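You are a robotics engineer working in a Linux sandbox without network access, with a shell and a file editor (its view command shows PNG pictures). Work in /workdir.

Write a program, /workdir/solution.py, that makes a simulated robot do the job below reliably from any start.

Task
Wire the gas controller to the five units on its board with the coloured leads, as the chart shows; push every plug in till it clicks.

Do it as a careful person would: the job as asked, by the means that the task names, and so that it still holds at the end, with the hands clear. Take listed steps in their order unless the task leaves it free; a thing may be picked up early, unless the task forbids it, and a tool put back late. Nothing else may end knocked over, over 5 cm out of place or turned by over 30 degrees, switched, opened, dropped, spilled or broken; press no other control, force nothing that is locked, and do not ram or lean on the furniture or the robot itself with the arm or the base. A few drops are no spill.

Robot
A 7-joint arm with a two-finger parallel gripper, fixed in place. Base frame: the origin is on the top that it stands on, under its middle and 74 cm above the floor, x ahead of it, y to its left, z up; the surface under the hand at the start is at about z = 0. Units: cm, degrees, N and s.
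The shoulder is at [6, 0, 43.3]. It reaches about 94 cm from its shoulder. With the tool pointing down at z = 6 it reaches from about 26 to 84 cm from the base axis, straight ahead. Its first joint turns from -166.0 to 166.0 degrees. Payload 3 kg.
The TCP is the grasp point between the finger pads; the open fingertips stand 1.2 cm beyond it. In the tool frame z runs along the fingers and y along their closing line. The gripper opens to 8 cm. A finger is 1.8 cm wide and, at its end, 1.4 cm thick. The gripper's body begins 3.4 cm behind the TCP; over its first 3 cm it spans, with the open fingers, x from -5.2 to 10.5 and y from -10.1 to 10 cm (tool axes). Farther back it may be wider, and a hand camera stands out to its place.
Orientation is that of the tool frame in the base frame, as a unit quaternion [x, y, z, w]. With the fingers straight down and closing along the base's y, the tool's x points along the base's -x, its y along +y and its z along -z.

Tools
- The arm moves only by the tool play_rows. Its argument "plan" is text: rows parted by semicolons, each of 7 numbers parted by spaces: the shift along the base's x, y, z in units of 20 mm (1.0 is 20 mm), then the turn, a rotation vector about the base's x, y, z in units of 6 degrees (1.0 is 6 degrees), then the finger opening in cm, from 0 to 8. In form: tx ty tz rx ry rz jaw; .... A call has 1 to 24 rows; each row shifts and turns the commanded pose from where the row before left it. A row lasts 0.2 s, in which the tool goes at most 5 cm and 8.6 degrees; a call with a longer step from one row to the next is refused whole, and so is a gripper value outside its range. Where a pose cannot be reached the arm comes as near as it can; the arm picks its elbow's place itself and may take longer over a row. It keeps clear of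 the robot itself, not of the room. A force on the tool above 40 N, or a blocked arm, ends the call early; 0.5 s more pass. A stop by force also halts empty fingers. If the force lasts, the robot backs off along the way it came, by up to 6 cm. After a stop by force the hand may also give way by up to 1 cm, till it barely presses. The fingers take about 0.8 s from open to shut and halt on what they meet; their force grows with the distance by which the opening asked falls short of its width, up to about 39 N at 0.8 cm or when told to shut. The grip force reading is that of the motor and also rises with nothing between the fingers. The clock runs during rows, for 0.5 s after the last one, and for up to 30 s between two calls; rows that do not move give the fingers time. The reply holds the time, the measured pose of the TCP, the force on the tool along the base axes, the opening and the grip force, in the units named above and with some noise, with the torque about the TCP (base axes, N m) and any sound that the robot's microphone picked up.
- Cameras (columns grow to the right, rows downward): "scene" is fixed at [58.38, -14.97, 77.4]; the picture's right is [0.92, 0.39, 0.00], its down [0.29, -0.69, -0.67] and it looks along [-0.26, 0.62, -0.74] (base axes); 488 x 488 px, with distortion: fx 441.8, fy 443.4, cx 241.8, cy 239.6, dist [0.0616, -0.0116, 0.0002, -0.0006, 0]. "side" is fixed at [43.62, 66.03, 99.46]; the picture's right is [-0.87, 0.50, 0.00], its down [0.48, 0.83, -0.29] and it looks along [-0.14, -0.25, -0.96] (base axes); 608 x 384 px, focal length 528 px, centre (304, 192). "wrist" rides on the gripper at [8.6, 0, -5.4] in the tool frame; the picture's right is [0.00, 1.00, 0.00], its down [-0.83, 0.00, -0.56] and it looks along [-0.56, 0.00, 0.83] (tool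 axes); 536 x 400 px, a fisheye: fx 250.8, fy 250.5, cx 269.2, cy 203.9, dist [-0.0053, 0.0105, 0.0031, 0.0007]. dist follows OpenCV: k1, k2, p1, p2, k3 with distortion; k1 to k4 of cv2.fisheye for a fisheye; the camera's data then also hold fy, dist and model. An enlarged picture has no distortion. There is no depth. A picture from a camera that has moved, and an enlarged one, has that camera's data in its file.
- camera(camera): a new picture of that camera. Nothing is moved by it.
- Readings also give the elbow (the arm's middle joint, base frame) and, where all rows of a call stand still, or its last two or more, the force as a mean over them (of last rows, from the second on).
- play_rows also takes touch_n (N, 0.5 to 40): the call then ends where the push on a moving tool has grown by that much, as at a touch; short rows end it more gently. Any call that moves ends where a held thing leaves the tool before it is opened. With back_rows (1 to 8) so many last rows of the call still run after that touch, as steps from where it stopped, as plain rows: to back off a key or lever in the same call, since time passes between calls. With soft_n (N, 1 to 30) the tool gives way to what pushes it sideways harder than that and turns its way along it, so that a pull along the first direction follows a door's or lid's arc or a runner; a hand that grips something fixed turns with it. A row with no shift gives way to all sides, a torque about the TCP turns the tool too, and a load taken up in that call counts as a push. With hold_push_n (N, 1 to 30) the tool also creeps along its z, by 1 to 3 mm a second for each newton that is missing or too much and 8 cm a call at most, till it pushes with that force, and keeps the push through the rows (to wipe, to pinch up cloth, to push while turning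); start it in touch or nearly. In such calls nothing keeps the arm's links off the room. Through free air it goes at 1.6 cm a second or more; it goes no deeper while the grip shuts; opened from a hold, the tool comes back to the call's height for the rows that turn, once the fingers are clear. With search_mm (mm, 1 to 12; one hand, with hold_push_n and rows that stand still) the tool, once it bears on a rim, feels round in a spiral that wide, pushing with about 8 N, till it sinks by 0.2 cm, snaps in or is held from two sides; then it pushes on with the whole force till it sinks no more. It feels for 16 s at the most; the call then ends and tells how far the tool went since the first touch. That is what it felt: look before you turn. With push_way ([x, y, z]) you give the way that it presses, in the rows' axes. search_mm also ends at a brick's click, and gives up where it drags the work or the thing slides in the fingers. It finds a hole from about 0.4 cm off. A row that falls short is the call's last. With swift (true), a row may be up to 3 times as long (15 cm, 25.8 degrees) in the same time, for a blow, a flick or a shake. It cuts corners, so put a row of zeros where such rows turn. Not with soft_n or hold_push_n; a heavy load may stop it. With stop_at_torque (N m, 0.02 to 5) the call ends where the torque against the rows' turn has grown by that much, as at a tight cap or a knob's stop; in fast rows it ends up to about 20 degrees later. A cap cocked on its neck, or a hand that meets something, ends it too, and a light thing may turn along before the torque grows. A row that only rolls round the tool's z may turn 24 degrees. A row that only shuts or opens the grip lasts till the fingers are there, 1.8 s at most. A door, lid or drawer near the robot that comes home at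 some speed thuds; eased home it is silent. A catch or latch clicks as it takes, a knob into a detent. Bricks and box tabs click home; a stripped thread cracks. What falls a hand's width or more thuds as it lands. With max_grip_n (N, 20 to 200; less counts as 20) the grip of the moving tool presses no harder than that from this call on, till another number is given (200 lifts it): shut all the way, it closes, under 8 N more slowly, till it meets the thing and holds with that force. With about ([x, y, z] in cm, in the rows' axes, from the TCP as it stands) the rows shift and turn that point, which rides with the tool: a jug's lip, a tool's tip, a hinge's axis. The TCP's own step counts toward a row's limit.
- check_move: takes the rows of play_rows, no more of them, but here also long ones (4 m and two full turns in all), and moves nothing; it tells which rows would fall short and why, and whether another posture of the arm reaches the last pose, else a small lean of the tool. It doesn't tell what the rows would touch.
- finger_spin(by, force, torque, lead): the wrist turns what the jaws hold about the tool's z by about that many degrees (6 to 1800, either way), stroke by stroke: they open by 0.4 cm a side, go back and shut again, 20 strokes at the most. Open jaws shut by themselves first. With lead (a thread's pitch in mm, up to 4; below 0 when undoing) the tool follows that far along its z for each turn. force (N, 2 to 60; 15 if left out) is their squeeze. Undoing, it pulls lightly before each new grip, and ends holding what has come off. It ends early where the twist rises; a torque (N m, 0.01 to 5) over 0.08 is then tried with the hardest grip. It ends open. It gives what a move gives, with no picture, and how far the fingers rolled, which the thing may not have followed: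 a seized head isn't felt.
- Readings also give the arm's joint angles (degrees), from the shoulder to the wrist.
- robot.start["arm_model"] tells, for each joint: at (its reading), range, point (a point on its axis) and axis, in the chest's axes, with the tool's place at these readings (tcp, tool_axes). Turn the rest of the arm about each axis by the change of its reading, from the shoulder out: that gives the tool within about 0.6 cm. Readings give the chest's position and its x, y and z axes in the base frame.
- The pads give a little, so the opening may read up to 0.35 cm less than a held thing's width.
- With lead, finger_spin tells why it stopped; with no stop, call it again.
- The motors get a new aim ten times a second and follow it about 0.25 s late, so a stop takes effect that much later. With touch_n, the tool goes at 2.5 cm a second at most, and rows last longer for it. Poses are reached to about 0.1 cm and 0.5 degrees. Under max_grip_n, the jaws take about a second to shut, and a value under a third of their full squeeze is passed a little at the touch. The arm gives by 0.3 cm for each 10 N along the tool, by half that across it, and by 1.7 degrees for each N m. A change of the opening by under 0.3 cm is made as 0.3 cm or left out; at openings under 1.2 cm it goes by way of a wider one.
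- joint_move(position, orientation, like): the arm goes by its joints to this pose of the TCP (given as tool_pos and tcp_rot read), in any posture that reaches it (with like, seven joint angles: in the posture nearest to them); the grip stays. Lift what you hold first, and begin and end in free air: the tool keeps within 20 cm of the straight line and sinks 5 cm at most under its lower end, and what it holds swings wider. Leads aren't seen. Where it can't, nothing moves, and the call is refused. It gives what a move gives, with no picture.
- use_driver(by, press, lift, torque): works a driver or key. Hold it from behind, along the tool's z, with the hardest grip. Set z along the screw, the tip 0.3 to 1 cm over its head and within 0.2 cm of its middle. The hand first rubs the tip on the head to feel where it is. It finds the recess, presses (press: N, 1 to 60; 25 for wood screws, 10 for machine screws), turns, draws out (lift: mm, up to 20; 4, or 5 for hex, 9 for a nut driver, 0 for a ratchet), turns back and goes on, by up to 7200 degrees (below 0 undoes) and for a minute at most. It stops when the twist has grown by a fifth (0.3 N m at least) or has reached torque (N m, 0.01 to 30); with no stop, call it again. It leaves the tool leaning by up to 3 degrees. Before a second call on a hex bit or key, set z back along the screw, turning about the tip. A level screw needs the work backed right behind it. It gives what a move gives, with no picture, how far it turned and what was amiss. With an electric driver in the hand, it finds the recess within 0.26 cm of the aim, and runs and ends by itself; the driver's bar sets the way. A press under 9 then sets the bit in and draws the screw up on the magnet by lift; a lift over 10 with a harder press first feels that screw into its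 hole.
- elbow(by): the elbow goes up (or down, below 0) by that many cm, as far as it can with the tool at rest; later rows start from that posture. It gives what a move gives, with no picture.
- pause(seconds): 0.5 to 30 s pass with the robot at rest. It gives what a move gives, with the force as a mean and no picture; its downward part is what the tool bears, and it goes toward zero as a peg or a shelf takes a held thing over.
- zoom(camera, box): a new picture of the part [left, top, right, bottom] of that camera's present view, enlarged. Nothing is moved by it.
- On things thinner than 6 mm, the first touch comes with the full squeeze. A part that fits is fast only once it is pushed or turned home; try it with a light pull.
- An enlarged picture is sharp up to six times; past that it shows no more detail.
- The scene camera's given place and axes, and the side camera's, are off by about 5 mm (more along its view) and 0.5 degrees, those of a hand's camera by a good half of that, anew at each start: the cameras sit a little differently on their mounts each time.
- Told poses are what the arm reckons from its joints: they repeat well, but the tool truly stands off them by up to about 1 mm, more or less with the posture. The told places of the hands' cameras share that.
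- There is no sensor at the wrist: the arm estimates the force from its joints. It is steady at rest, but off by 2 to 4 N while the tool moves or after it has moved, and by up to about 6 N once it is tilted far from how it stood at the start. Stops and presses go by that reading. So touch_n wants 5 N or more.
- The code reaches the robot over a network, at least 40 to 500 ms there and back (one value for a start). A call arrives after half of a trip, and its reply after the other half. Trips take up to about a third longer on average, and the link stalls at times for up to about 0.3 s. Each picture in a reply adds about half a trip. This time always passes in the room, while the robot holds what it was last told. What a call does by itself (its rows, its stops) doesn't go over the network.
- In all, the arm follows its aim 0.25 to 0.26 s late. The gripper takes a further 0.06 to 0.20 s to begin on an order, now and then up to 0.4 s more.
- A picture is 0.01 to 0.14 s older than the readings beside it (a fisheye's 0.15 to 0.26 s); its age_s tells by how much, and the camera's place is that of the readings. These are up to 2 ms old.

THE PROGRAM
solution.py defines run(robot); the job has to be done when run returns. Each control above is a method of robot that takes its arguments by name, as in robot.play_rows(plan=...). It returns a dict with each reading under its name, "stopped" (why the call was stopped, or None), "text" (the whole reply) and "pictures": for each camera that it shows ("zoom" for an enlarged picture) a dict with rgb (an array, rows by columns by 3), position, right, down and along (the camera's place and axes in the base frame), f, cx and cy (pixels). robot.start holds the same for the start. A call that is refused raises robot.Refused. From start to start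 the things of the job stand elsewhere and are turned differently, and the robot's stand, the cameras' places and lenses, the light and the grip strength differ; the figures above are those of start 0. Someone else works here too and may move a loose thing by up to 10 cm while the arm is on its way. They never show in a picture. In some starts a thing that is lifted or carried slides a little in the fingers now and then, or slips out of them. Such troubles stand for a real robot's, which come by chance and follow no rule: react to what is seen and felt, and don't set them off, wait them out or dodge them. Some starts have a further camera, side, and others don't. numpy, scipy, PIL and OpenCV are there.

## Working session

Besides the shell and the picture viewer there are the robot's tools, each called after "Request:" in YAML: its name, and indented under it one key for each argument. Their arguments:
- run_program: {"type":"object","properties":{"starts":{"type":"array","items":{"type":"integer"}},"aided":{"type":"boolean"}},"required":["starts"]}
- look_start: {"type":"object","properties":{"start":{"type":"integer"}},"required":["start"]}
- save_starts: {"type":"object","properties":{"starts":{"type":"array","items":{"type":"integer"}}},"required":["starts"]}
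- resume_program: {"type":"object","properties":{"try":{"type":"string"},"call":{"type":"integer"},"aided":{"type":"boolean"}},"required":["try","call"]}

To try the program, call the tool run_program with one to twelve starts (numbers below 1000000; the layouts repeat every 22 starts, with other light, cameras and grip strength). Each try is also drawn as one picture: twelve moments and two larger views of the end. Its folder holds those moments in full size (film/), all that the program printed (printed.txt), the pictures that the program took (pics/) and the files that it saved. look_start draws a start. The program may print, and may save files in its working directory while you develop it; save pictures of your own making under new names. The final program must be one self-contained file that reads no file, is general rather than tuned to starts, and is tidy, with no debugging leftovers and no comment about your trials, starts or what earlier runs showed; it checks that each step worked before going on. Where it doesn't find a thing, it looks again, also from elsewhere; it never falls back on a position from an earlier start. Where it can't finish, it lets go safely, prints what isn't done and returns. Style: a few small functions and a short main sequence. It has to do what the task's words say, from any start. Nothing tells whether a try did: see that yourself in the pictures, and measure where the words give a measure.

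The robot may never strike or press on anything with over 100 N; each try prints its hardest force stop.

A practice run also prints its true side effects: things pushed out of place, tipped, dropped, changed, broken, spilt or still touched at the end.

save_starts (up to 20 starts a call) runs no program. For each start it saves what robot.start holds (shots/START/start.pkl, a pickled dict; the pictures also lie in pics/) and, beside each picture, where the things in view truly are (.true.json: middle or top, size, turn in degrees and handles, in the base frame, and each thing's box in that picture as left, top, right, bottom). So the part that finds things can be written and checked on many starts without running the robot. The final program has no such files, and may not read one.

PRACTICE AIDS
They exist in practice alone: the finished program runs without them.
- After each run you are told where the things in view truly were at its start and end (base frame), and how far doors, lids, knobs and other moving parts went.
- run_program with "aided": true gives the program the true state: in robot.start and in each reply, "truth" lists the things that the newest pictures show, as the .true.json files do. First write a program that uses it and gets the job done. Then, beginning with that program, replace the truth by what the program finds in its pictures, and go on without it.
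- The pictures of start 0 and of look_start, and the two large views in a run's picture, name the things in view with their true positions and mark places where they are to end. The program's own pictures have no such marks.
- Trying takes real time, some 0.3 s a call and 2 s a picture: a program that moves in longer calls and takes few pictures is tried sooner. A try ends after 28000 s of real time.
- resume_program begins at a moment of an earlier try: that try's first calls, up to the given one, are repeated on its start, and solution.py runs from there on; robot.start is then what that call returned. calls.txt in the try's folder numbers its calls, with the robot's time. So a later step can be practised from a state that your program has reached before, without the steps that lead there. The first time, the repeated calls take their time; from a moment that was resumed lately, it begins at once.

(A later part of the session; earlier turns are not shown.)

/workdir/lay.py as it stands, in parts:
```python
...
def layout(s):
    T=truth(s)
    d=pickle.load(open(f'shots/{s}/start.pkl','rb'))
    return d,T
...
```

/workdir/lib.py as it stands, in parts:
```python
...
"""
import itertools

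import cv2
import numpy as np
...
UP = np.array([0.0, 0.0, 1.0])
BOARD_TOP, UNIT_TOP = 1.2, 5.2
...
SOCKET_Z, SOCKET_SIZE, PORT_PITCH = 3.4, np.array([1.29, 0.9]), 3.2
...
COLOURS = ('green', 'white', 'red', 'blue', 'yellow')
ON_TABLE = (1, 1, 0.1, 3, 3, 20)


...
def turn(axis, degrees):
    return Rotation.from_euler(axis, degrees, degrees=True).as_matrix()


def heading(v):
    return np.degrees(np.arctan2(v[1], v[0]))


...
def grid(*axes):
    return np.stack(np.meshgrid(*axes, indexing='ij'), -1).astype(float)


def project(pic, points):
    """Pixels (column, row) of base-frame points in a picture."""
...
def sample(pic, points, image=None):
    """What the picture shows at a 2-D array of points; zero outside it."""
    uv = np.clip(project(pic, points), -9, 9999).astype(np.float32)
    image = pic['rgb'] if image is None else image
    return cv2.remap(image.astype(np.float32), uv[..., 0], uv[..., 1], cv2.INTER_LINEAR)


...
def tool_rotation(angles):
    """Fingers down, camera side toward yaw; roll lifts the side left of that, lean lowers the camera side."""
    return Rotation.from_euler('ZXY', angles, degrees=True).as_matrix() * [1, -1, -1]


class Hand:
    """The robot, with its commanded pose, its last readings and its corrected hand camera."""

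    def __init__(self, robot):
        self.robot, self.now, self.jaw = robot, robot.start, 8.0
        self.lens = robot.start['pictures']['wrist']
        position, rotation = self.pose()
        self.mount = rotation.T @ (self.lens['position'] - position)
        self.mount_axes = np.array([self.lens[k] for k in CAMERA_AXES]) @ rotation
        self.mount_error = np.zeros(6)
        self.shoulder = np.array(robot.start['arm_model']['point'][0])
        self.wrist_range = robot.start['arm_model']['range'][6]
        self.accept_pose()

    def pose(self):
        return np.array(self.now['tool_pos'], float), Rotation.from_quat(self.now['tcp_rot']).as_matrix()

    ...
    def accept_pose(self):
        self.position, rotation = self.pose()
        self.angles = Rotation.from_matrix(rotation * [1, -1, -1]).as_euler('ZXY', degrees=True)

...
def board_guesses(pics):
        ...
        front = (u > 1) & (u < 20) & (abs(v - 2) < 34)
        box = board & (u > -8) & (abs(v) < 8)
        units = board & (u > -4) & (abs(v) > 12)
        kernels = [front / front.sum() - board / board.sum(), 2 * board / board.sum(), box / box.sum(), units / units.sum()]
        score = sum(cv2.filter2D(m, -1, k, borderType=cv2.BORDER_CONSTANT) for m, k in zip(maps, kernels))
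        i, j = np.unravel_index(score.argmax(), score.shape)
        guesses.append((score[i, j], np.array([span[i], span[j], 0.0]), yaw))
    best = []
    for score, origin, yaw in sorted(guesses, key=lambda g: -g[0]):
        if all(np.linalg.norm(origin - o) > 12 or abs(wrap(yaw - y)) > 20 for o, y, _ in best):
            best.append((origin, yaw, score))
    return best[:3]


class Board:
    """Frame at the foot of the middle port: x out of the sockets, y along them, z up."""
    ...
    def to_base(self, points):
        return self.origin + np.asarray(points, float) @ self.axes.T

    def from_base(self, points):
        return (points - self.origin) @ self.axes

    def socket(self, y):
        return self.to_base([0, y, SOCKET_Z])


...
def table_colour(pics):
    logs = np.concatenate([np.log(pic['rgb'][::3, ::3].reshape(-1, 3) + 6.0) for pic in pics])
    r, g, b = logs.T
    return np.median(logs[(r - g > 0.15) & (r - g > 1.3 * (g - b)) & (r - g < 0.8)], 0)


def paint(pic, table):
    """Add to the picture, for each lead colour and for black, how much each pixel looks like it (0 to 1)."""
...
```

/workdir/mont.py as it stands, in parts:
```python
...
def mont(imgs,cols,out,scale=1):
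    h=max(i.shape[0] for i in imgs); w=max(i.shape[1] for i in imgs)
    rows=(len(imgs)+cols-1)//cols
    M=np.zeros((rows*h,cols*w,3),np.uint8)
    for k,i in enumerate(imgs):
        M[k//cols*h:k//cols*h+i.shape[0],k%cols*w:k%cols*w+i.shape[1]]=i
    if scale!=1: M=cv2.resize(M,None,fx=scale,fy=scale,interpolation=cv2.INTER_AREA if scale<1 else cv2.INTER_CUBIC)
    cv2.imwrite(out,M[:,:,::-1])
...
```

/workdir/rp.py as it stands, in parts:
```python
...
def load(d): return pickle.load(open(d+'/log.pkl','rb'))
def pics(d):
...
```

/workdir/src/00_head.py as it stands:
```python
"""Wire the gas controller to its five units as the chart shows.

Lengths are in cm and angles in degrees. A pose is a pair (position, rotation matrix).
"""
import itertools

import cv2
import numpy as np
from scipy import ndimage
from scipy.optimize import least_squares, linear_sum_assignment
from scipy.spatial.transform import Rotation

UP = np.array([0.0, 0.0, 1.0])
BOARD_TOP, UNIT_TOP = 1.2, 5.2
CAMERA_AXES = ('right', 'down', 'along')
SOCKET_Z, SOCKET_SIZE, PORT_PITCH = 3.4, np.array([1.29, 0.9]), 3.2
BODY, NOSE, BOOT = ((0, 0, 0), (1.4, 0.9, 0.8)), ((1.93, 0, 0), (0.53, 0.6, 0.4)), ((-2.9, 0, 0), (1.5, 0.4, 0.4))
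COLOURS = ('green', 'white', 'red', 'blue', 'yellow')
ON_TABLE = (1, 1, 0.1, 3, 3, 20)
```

```bash
cd /workdir && cat runs/010_start0/printed.txt | cut -c1-220 && python - <<'E'
from lib import *; import pickle, rp; from mont import mont
data=pickle.load(open('data009.pkl','rb'))
d,o,yaw,U,me,P,T=data[0]
Q=rp.pics('runs/010_start0')
print([(q['call'],q['kind']) for q in Q][-8:])
mont([p['rgb'] for p in P[:4]]+[P[5]['rgb']]+[q['rgb'] for q in Q if q['kind']=='zoom'][-1:],3,'v/m.png',0.9)
E
```

```text
   truth  blue [23.6, 64.6, 0.8] 0.0 90 [0.0, 1.6]
press 13.6 [23.18, 64.31, 3.02] F [-0.6, -1.2, 3.0] gap 0.0 j7 -100.8   []
drag 16.0 [27.07, 64.25, 2.82] F [-0.7, -0.5, 0.4] gap 0.0 j7 -104.3   []
   truth press-drag side blue [24.3, 64.7, 0.8] -4.0 90 [0.0, 1.6]
   truth  white [33.0, 53.0, 0.8] -15.0 90 [0.0, 1.6]
press 24.9 [33.0, 52.7, 2.82] F [-0.2, -2.1, 2.8] gap 0.0 j7 -11.4   []
drag 27.2 [34.05, 56.59, 2.83] F [-1.0, -1.6, 4.4] gap 0.0 j7 -10.6   []
   truth press-drag along white [33.4, 54.9, 0.8] -17.0 88 [0.0, 1.7]
   truth  green [44.5, 57.6, 0.8] -8.0 90 [0.0, 1.6]
scoop 36.6 [44.69, 57.28, 3.46] F [-0.2, -0.5, 0.4] gap 0.0 j7 -24.4   []
   truth scoop green [43.3, 57.8, 0.8] -3.0 90 [0.0, 1.6]
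   truth  yellow [38.4, 66.2, 0.8] -3.0 90 [0.0, 1.6]
1.71
rolled 47.8 [38.38, 65.8, 8.26] F [-0.2, -0.4, 1.2] gap 1.71 j7 -34.3   ['out of reach, approached as far as the arm can: row 5 (row 5: the arm is stretched; short by 0.1 cm and 3.0 degrees)']
FAIL 51.1 [39.25, 65.66, 9.64] F [-0.5, -1.1, 0.2] gap 4.0 j7 -34.1   ['out of reach, approached as far as the arm can: row 3 (row 3: the arm is stretched; short by 0.7 cm and 0.0 degrees)']
   truth drop yellow [37.5, 67.4, 0.8] -5.0 90 [0.0, 1.6]
   truth other end yellow [36.1, 19.6, 0.8] 179.0 90 [0.0, 1.6]
[(27, 'wrist'), (35, 'wrist'), (39, 'wrist'), (47, 'wrist'), (49, 'wrist'), (52, 'wrist'), (55, 'zoom'), (56, 'wrist')]
```

View /workdir/v/m.png

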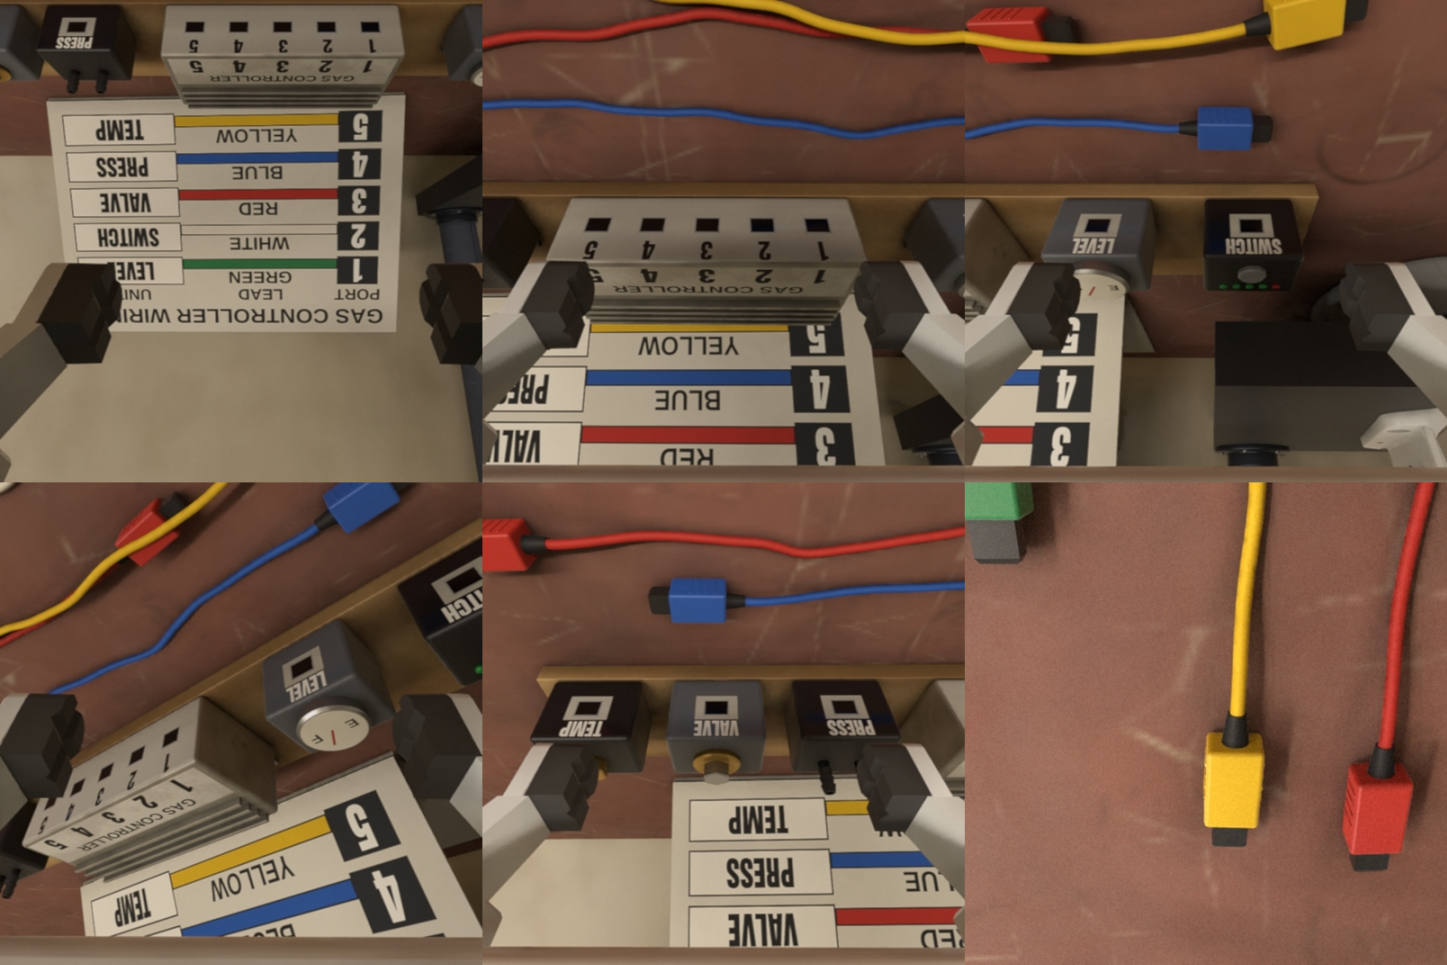

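```bash
cd /workdir && cat > t_chart.py <<'E'
from lib import *; import pickle; from mont import mont
data=pickle.load(open('data009.pkl','rb'))
ims=[]
for d,o,yaw,U,me,P,T in data[:4]:
    B=Board(o,yaw)
    face=B.to_base(grid([-25],np.arange(-25,35,.1),np.arange(30,-2,-.1))[0].transpose(1,0,2))
    ch=sample(P[0],face).astype(np.uint8)
    L=[]
    for y in U:
        g=B.to_base(grid([0],np.arange(y-2.7,y+2.7,.03),np.arange(5.5,3.8,-.03))[0].transpose(1,0,2))
        p=min(P[1:7],key=lambda p:np.linalg.norm(project(p,B.socket(y))-268))
        L.append(sample(p,g).astype(np.uint8))
    L=np.vstack(L); L=np.pad(L,((0,ch.shape[0]-L.shape[0]),(0,0),(0,0)))
    ims.append(np.hstack([ch,L]))
mont(ims,2,'v/m.png')
E
python t_chart.py
```

```text
Traceback (most recent call last):
  File "/workdir/t_chart.py", line 13, in <module>
    L=np.vstack(L); L=np.pad(L,((0,ch.shape[0]-L.shape[0]),(0,0),(0,0)))
ValueError: all the input array dimensions except for the concatenation axis must match exactly, but along dimension 1, the array at index 0 has size 180 and the array at index 2 has size 181
```

View /workdir/v/m.png

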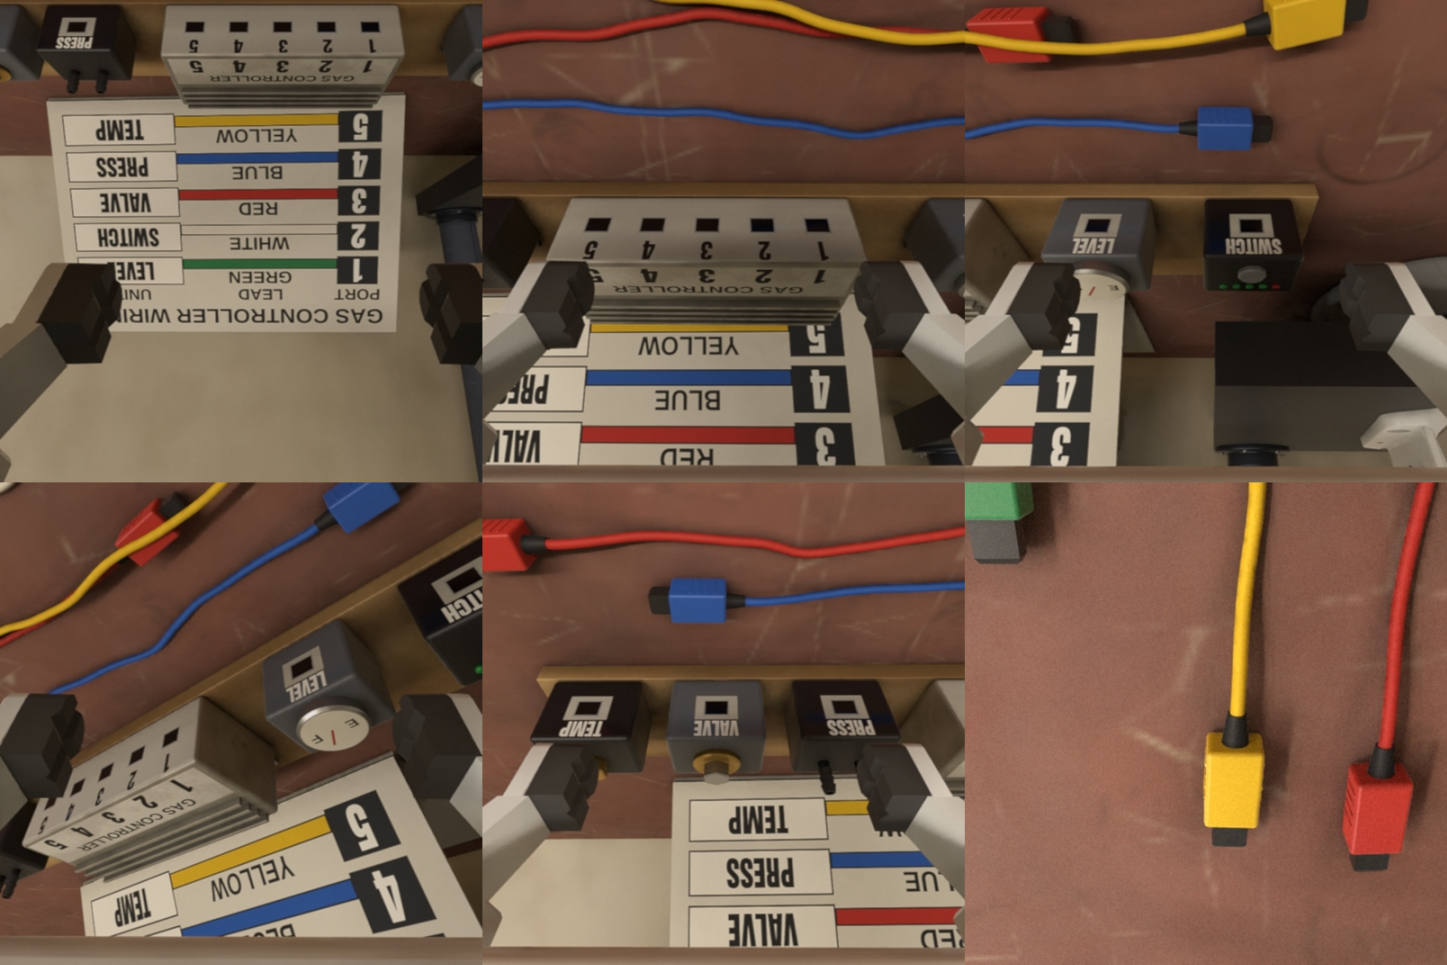

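```bash
cd /workdir && sed -i 's/np.arange(y-2.7,y+2.7,.03)/y+np.arange(-90,90)*.03/' t_chart.py && python t_chart.py && python -c "
import cv2; i=cv2.imread('v/m.png'); cv2.imwrite('v/m.png',i[:, :1560])"
```

```text
(no output)
```

View /workdir/v/m.png

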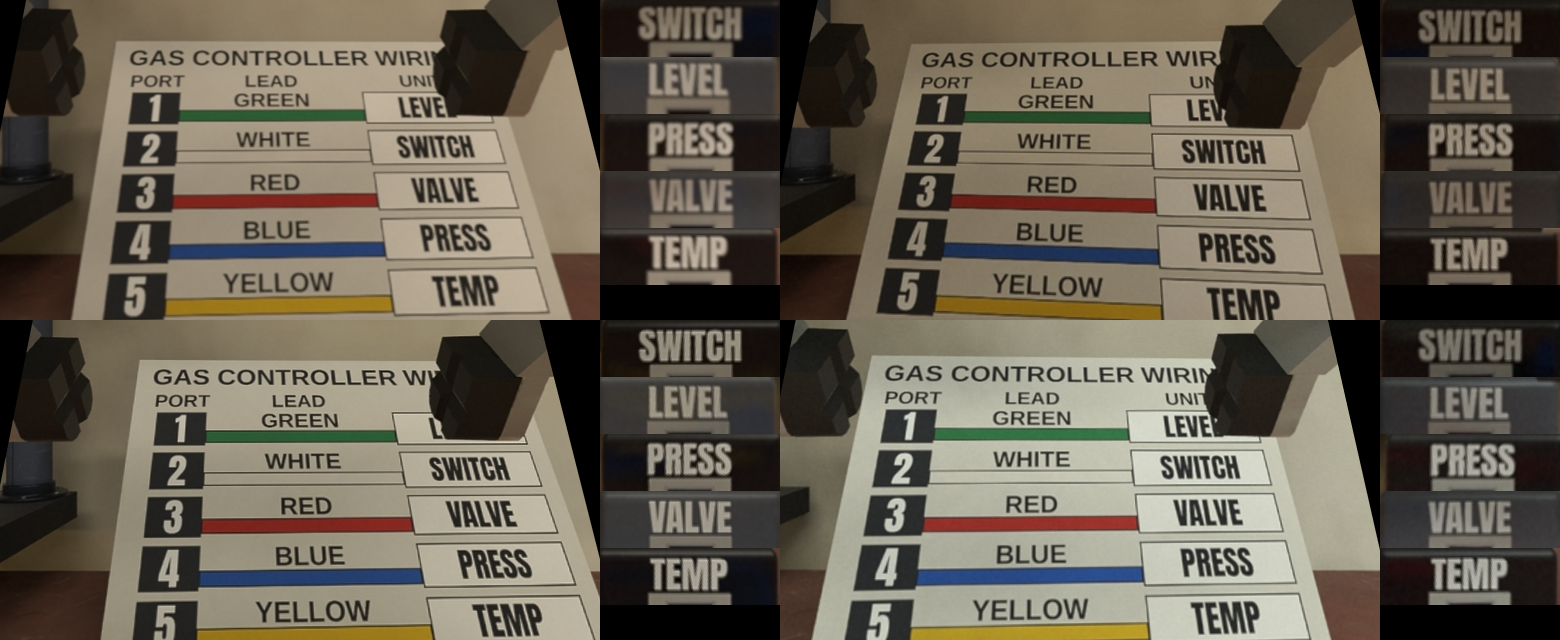

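```bash
cd /workdir && cat > src/45_chart.py <<'E'


# ---------------------------------------------------------------- the chart

def unit_label(pics, board, y):
    """The name printed over a unit's socket, upright and cut to size."""
    pic = min(pics, key=lambda pic: abs(board.from_base(pic['position'])[1] - y))
    face = grid([0], y + np.arange(-70, 70) * 0.03, np.arange(5.3, 4.3, -0.03))[0].transpose(1, 0, 2)
    grey = sample(pic, board.to_base(face)).mean(2)
    columns = np.flatnonzero((grey > (np.percentile(grey, 25) + np.percentile(grey, 97)) / 2).mean(0) > 0.2)
    return grey[:, max(columns[0] - 5, 0):columns[-1] + 6]


def read_chart(pic, labels, board):
    """For each lead colour, the places along the board of its two sockets. None if the chart isn't readable."""
    flat = grid([0], np.arange(-32, 38, 0.1), np.arange(18, -18, -0.1))[0].transpose(1, 0, 2)
    sheet = board.to_base(flat @ turn('y', -25).T + [-25, 0, 13])
    ink, words = -sample(pic, sheet).mean(2), []
    for label, y in zip(labels, board.units):
        matches = []
        for size, stretch in itertools.product(np.geomspace(0.4, 1.1, 16), (0.85, 1, 1.15)):
            word = cv2.resize(label, None, fx=size * stretch, fy=size, interpolation=cv2.INTER_AREA)
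            _, score, _, corner = cv2.minMaxLoc(cv2.matchTemplate(ink, word, cv2.TM_CCOEFF_NORMED))
            matches.append((score, corner[1] + word.shape[0] // 2, corner[0] + word.shape[1] // 2, y))
        words.append(max(matches))
    scores, rows, columns, units = np.array(sorted(words, key=lambda w: w[1])).T
    pitch = np.diff(rows).mean()
    read_chart.dbg = scores, rows, columns
    if scores.min() < 0.55 or np.ptp(np.diff(rows)) > 0.4 * pitch or np.ptp(columns) > 1.5 * pitch:
        return None
    share = np.full((5, 5), 0.05)
    for k, colour in enumerate(COLOURS):
        if colour != 'white':
            bars = sample(pic, sheet, pic[colour])
            share[:, k] = [cv2.getRectSubPix(bars, (int(pitch), int(0.8 * pitch)), (c - 2.5 * pitch, r + 0.1 * pitch)).mean()
                           for r, c in zip(rows, columns)]
    order = linear_sum_assignment(-share)[1]
    if any(share[row].argmax() != k for row, k in enumerate(order)):
        return None
    read_chart.dbg += share.max(1),
    return {COLOURS[k]: sorted([port, unit]) for k, port, unit in zip(order, board.ports, units)}
E
cat src/* > lib.py; cat > t_chart.py <<'E'
from lib import *; import pickle,time; from mont import mont
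np.set_printoptions(precision=2,suppress=True,linewidth=200)
data=pickle.load(open('data009.pkl','rb'))
for d,o,yaw,U,me,P,T in data:
    B=Board(o,yaw); B.units=U; B.ports=list(3.2*np.arange(-2,3)); t=time.time()
    tab=table_colour(P[7:10])
    r=read_chart(paint(P[0],tab),[unit_label([P[1],P[2],P[5]],B,y) for y in U],B)
    print(d,r and {k:np.round(v).tolist() for k,v in r.items()},*read_chart.dbg,round(time.time()-t,1))
E
python t_chart.py
```

```text
runs/009_start13 None [0.8  0.86 0.9  1.   0.87] [156. 239. 240. 242. 244.] [509. 683. 682. 682. 515.] 0.8
runs/009_start17 {'green': [-17.0, -6.0], 'white': [-26.0, -3.0], 'red': [0.0, 22.0], 'blue': [3.0, 15.0], 'yellow': [6.0, 30.0]} [0.63 0.87 0.94 0.9  0.91] [113. 159. 205. 253. 301.] [514. 516. 515. 514. 515.] [0.33 0.05 0.3  0.34 0.34] 0.8
runs/009_start18 None [1. 1. 1. 1. 1.] [211. 224. 259. 262. 273.] [672. 667. 667. 669. 668.] 0.7
runs/009_start20 None [0.98 1.   1.   0.89 0.94] [ 33. 148. 149. 155. 178.] [680. 673. 676. 492. 675.] 0.7
runs/009_start4 None [0.94 1.   1.   0.92 0.94] [ 98. 106. 111. 159. 207.] [675. 675. 675. 416. 416.] 0.7
runs/009_start6 None [0.84 1.   0.9  1.   1.  ] [156. 174. 290. 349. 350.] [509. 683. 515. 677. 675.] 0.7
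runs/009_start8 {'green': [-17.0, -6.0], 'white': [-26.0, -3.0], 'red': [0.0, 22.0], 'blue': [3.0, 15.0], 'yellow': [6.0, 30.0]} [0.91 0.93 0.93 0.93 0.94] [108. 156. 203. 251. 301.] [453. 455. 456. 456. 457.] [0.34 0.05 0.31 0.35 0.36] 0.7
runs/009_start9 {'green': [-16.0, -6.0], 'white': [-26.0, -3.0], 'red': [0.0, 22.0], 'blue': [3.0, 15.0], 'yellow': [6.0, 30.0]} [0.56 0.8  0.87 0.87 0.89] [111. 155. 200. 247. 294.] [516. 521. 525. 529. 534.] [0.35 0.05 0.33 0.36 0.37] 0.7
```

```bash
cd /workdir && sed -i 's/    ink, words = -sample(pic, sheet).mean(2), \[\]/    ink, words = np.indices(sheet.shape[:2], np.float32).sum(0) % 2 * 4 - sample(pic, sheet).mean(2), []/' src/45_chart.py && cat src/* > lib.py && python t_chart.py | cut -c1-260; python - <<'E'
from lib import *; import pickle; from mont import mont
L=[]
for s in (0,2,4,19,21,22,24,26):
    d=pickle.load(open(f'shots/{s}/start.pkl','rb'))
    c='side' if 'side' in d['pictures'] else 'scene'
    for c in ('scene',):
        p=d['pictures'][c]; im=p['rgb'].copy()
        for z,col in((0,(0,255,0)),(10,(255,0,255))):
            q=project(p,[[14,21.6,z],[14,-12,z],[-14,-12,z],[-14,21.6,z]]); cv2.polylines(im,[q.astype(np.int32)],True,col,1)
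        cv2.putText(im,str(s),(5,20),0,0.7,(255,0,255),2); L.append(im)
mont(L,4,'v/m.png',.8)
E
```

```text
runs/009_start13 {'green': [-17.0, -6.0], 'white': [-26.0, -3.0], 'red': [0.0, 23.0], 'blue': [3.0, 15.0], 'yellow': [6.0, 30.0]} [0.69 0.8  0.86 0.87 0.89] [111. 156. 199. 244. 290.] [505. 509. 511. 515. 517.] [0.34 0.05 0.31 0.35 0.34] 0.8
runs/009_start17 {'green': [-17.0, -6.0], 'white': [-26.0, -3.0], 'red': [0.0, 22.0], 'blue': [3.0, 15.0], 'yellow': [6.0, 30.0]} [0.63 0.87 0.94 0.9  0.91] [113. 159. 205. 253. 301.] [514. 516. 515. 514. 515.] [0.33 0.05 0.3  0.34 0.34] 0.7
runs/009_start18 None [0.89 0.59 0.93 0.9  0.92] [156. 197. 202. 249. 295.] [543. 530. 546. 549. 553.] 0.7
runs/009_start20 {'green': [-16.0, -6.0], 'white': [-26.0, -3.0], 'red': [0.0, 22.0], 'blue': [3.0, 15.0], 'yellow': [6.0, 30.0]} [0.76 0.89 0.94 0.91 0.88] [109. 155. 200. 247. 294.] [489. 492. 495. 498. 501.] [0.34 0.05 0.3  0.35 0.34] 0.7
runs/009_start4 {'green': [-16.0, -6.0], 'white': [-25.0, -3.0], 'red': [0.0, 23.0], 'blue': [3.0, 15.0], 'yellow': [6.0, 30.0]} [0.9  0.92 0.94 0.94 0.9 ] [111. 159. 207. 256. 305.] [415. 416. 416. 416. 417.] [0.35 0.05 0.33 0.36 0.23] 0.7
runs/009_start6 {'green': [-16.0, -6.0], 'white': [-26.0, -3.0], 'red': [0.0, 23.0], 'blue': [3.0, 15.0], 'yellow': [6.0, 30.0]} [0.67 0.84 0.88 0.87 0.9 ] [112. 156. 199. 244. 290.] [505. 509. 511. 513. 515.] [0.35 0.05 0.33 0.36 0.34] 0.7
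runs/009_start8 {'green': [-17.0, -6.0], 'white': [-26.0, -3.0], 'red': [0.0, 22.0], 'blue': [3.0, 15.0], 'yellow': [6.0, 30.0]} [0.91 0.93 0.93 0.93 0.94] [108. 156. 203. 251. 301.] [453. 455. 456. 456. 457.] [0.34 0.05 0.31 0.35 0.36] 0.7
runs/009_start9 {'green': [-16.0, -6.0], 'white': [-26.0, -3.0], 'red': [0.0, 22.0], 'blue': [3.0, 15.0], 'yellow': [6.0, 30.0]} [0.56 0.8  0.87 0.87 0.89] [111. 155. 200. 247. 294.] [516. 521. 525. 529. 534.] [0.35 0.05 0.33 0.36 0.37] 0.7
```

View /workdir/v/m.png

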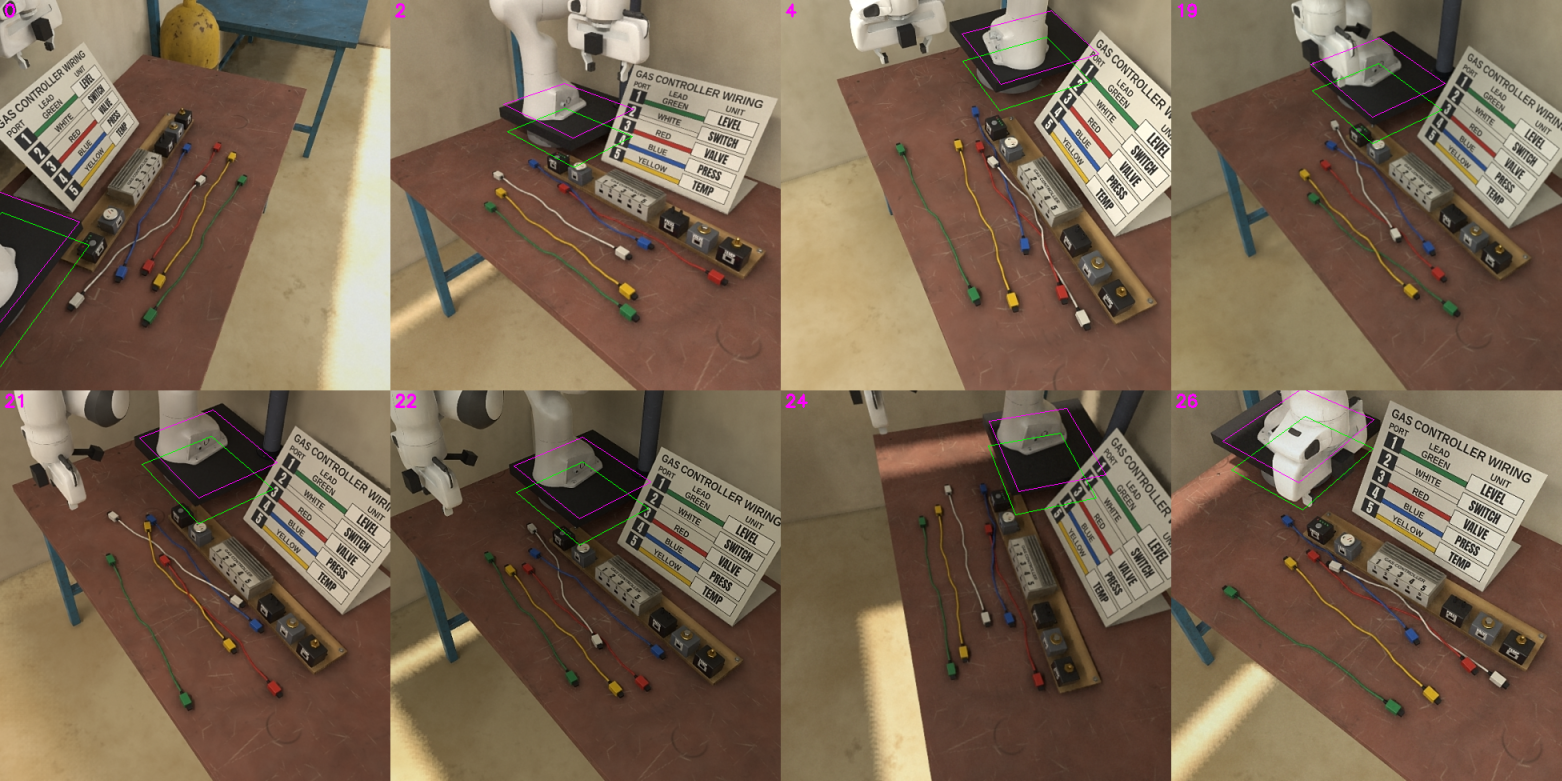

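```bash
cd /workdir && python - <<'E'
import re
p='src/30_area.py'; s=open(p).read()
s=s.replace("for o, y, _ in best):\n            best.append((origin, yaw, score))","for o, y in best):\n            best.append((origin, yaw))").replace("for score, origin, yaw in sorted","for _, origin, yaw in sorted")
open(p,'w').write(s)
p='src/00_head.py'; s=open(p).read()
s=s.replace("import itertools\n","import itertools\nfrom collections import Counter, namedtuple\n")
s=s.replace("ON_TABLE = (1, 1, 0.1, 3, 3, 20)\n","""ON_TABLE, ANYWHERE, IN_FINGERS = (1, 1, 0.1, 3, 3, 20), (1, 1, 1, 15, 15, 20), (0.4, 0.05, 0.25, 0.5, 6, 0.5)
FITTING_TOPS = (5.6, 6.1, 7.0, 6.4, 7.6)
HOME_DEPTH, PAD_MIDDLE, TRAVEL_Z = 1.45, 0.5, 12.0

Plug = namedtuple('Plug', 'colour place axes')
Grasp = namedtuple('Grasp', 'position angles jaw')
""")
open(p,'w').write(s)
E
cat > src/50_room.py <<'E'


# ---------------------------------------------------------------- room for the hand

def fixed_blocks(board):
    """What the hand must keep off, as rows of (x, y, yaw, half length, half width, top)."""
    blocks = [(-5, 2, 5, 32, BOARD_TOP), (-4, 0, 4, 8.6, UNIT_TOP), (-6, 0, 2.2, 8.6, 6.9)]
    for y, top in zip(board.units, FITTING_TOPS):
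        blocks += [(-2.2, y, 2.2, 2.8, UNIT_TOP), (-2.5, y, *((1.0, 1.6) if top > 6.2 else (2.0, 2.0)), top)]
    stand = (0, 4.8, 0, 14.3, 17.2, 10.2)
    return [(*board.to_base([x, y, 0])[:2], board.yaw, *rest) for x, y, *rest in blocks] + [stand]


def plug_block(plug):
    return (*(plug.place + 0.2 * plug.axes[:, 0])[:2], heading(plug.axes[:, 0]), 2.2, 0.9, plug.place[2] + 0.85)


def clearance(grasp, blocks):
    """The least distance of the hand's underside from the table and the blocks, in cm; below 0 where it is in them."""
    finger = grid([-0.9, 0, 0.9], [0, 0.5, 1], np.linspace(1.2, -3.4, 8))
    finger[..., 1] = grasp.jaw / 2 + finger[..., 1] * (1.15 + 0.3 * (1.2 - finger[..., 2]))
    palm = grid(np.linspace(-2.5, 2.5, 6), np.linspace(-10.2, 10.2, 28), [-3.2])
    camera = grid(np.linspace(-5.3, 10.6, 20), np.linspace(-3, 3, 7), [-3.2])
    points = np.concatenate([part.reshape(-1, 3) for part in (finger, finger * [1, -1, 1], palm, camera)])
    x, y, z = (grasp.position + points @ tool_rotation(grasp.angles).T).T[:, :, None]
    bx, by, yaw, length, width, top = np.array(blocks).T
    along = ((x - bx) + 1j * (y - by)) * np.exp(-1j * np.radians(yaw))
    return min(z.min(), np.max([abs(along.real) - length, abs(along.imag) - width, z - top], 0).min())


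def grasp_at(point, angles, jaw):
    """The grasp that has the middle of the finger pads at a point."""
    return Grasp(point - PAD_MIDDLE * tool_rotation(angles)[:, 2], np.array(angles, float), jaw)


def grasps_along(point, direction, rolls, twists, lifts, jaw):
    """Ways to take a thing that lies along a direction: (awkwardness, grasp, the lean at which it would be level)."""
    pitch = np.degrees(np.arcsin(direction[2]))
    for side, best, leans in ((-1, 8, (8, 0, 15, 21, -12)), (1, -22, (-22, -12, -32, 0))):
        for lean, roll, twist, lift in itertools.product(leans, rolls, twists, lifts):
            angles = (heading(side * direction) + twist, roll, lean - side * pitch)
            cost = abs(lean - best) / 8 + abs(roll) / 5 + abs(twist) / 6 + lift / 0.15 + (side > 0) / 2
            yield cost, grasp_at(point + lift * UP, angles, jaw), lean


def held_pose(plug, grasp):
    """The plug's pose in the tool frame, once the pads have squared it up."""
    rotation = tool_rotation(grasp.angles)
    nose = rotation.T @ plug.axes[:, 0] * [1, 0, 1]
    nose /= np.linalg.norm(nose)
    left = np.array([0, -np.sign(nose[0]), 0])
    return rotation.T @ (plug.place - grasp.position) * [1, 0, 1], np.array([nose, left, np.cross(nose, left)]).T


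def plug_at_home(board, colour, y):
    return Plug(colour, board.to_base([HOME_DEPTH, y, SOCKET_Z]), turn('z', board.yaw + 180))


def tool_for(plug, held):
    """The grasp that puts a plug, held at that pose in the tool frame, at its pose."""
    rotation = plug.axes @ held[1].T
    return Grasp(plug.place - rotation @ held[0], tool_angles(rotation), 1.8)
E
python - <<'E'
p='/workdir/src/20_hand.py'; s=open(p).read()
s=s.replace('''class Hand:''','''def tool_angles(rotation):
    return Rotation.from_matrix(rotation * [1, -1, -1]).as_euler('ZXY', degrees=True)


class Hand:''')
s=s.replace("self.angles = Rotation.from_matrix(rotation * [1, -1, -1]).as_euler('ZXY', degrees=True)","self.angles = tool_angles(rotation)")
open(p,'w').write(s)
E
cat src/* > lib.py; cat > t_room.py <<'E'
from lib import *; import pickle,time
L=pickle.load(open('lay.pkl','rb')); n=0
for s,(o,yaw,P) in L.items():
    B=Board(o,yaw); B.units=[-25.5,-16.5,15,22.5,30]
    plugs=[]
    for col in P:
        for k,c,y,t in P[col]:
            R=turn('z',y); plugs.append(Plug(k,c-.33*R[:,0],R))
    out=[];t0=time.time()
    for p in plugs:
        bl=fixed_blocks(B)+[plug_block(q) for q in plugs if q is not p]
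        C=sorted(grasps_along(p.place-.3*p.axes[:,0]+.55*UP,p.axes[:,0],(0,7,-7,12,-12,17,-17,21,-21),(0,15,-15),(0,.2,.4),2.7),key=lambda c:c[0])
        want=1 if (p.axes[:,0]@B.axes[:,1])<0 else -1
        for c,g,lean in C:
            if np.sign(tool_rotation(g.angles)[:,0]@p.axes[:,0])==want and clearance(g,bl)>0.05: break
        else: c=99
        if c>0.6: out.append('%s(%.0f,%.0f):%s'%(p.colour[0],*B.from_base(p.place)[:2],'NONE' if c==99 else 'r%.0f l%.0f z%.1f'%(g.angles[1],lean,g.position[2])))
    print(s,'  '.join(out),round(time.time()-t0,1))
E
python t_room.py
```

```text
0 w(1,-37):NONE  b(7,-28):r-7 l0 z1.8  b(4,19):r-21 l8 z2.2 0.3
1 b(6,-24):r-7 l-22 z1.8  b(6,23):r-12 l0 z1.8 0.1
2 b(1,-34):NONE  b(6,13):r-7 l15 z2.0  r(4,-17):r-12 l-12 z2.0  r(4,30):r-21 l8 z2.2 0.3
3 b(5,-23):r-7 l-12 z1.8  b(5,24):r-12 l0 z1.8  r(10,-18):r-7 l-22 z1.8 0.1
4 w(3,-16):r-17 l-22 z2.2  w(6,30):r-21 l8 z2.2  b(8,10):r-7 l8 z1.8  r(4,-23):r-7 l-12 z1.8  r(7,24):r-12 l0 z1.8  y(9,-26):r0 l-32 z1.8 0.2
5 b(3,-25):r-17 l-22 z2.2  b(5,22):r-12 l0 z1.8 0.2
6 w(4,12):r-12 l8 z1.9  b(5,30):r-17 l8 z2.2  r(1,-24):NONE  r(10,23):r-7 l8 z1.8 0.2
7 b(4,-20):r-12 l0 z2.0  b(4,27):r-12 l0 z1.8  r(9,-22):r0 l-32 z1.8  r(9,25):r-7 l8 z1.8 0.2
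8 g(5,-25):NONE  b(3,-23):NONE  b(3,24):r-12 l0 z2.0  r(10,-15):r-7 l-22 z1.8 0.3
9 b(6,-14):r-7 l-22 z1.8  b(8,32):r-7 l8 z1.8  r(4,-25):r-12 l-22 z2.0  r(6,22):r-7 l8 z2.0  y(8,-22):r-7 l-22 z1.8 0.2
10 w(7,-33):r0 l-12 z1.8  w(3,14):r-21 l0 z2.2  b(3,-22):r-17 l-22 z2.2  b(5,24):r-12 l0 z1.8  r(9,-21):r-12 l-22 z2.0 0.2
11 b(4,-20):r-12 l0 z1.8  b(4,27):r-12 l0 z1.8 0.2
12 w(10,-30):r-7 l-22 z1.8  b(5,-21):r-12 l0 z1.8  b(5,26):r-12 l0 z1.8  y(7,34):r-7 l8 z1.8 0.2
13 b(5,-24):r-7 l-22 z1.8  b(6,23):r-12 l0 z1.8  r(9,32):r-7 l8 z1.8 0.1
14 b(5,-25):NONE  b(5,22):r-12 l0 z1.8  r(8,-25):r-7 l-22 z2.2 0.2
15 b(4,-23):r-12 l0 z1.8  b(5,24):r-12 l0 z1.8  y(8,-21):r-7 l-22 z1.8 0.2
16 b(5,-28):r-7 l0 z1.8  b(5,19):r-17 l0 z2.0  r(9,20):r-7 l8 z1.8 0.2
17 w(4,8):r-7 l15 z2.0  b(3,-29):r-21 l0 z2.2  b(5,18):r-17 l0 z2.0 0.2
18 b(5,34):r-7 l8 z1.9  r(9,-20):r-12 l-22 z2.0  r(7,27):r-12 l15 z2.0  y(4,-34):r-7 l-22 z1.8  y(6,13):r-12 l8 z2.1 0.2
19 w(-0,-36):NONE  b(6,-29):r-7 l0 z1.8  b(7,17):r-12 l0 z1.8 0.2
20 w(10,-29):r-7 l-22 z1.8  b(5,-23):r-7 l-22 z1.8  b(8,20):r0 l15 z1.9  r(3,-16):r-12 l-22 z2.0  r(6,30):r-17 l8 z2.2 0.2
21 w(2,7):NONE  b(5,-31):NONE  b(3,16):r-17 l8 z2.2  y(7,-29):r0 l-22 z1.8 0.3
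```

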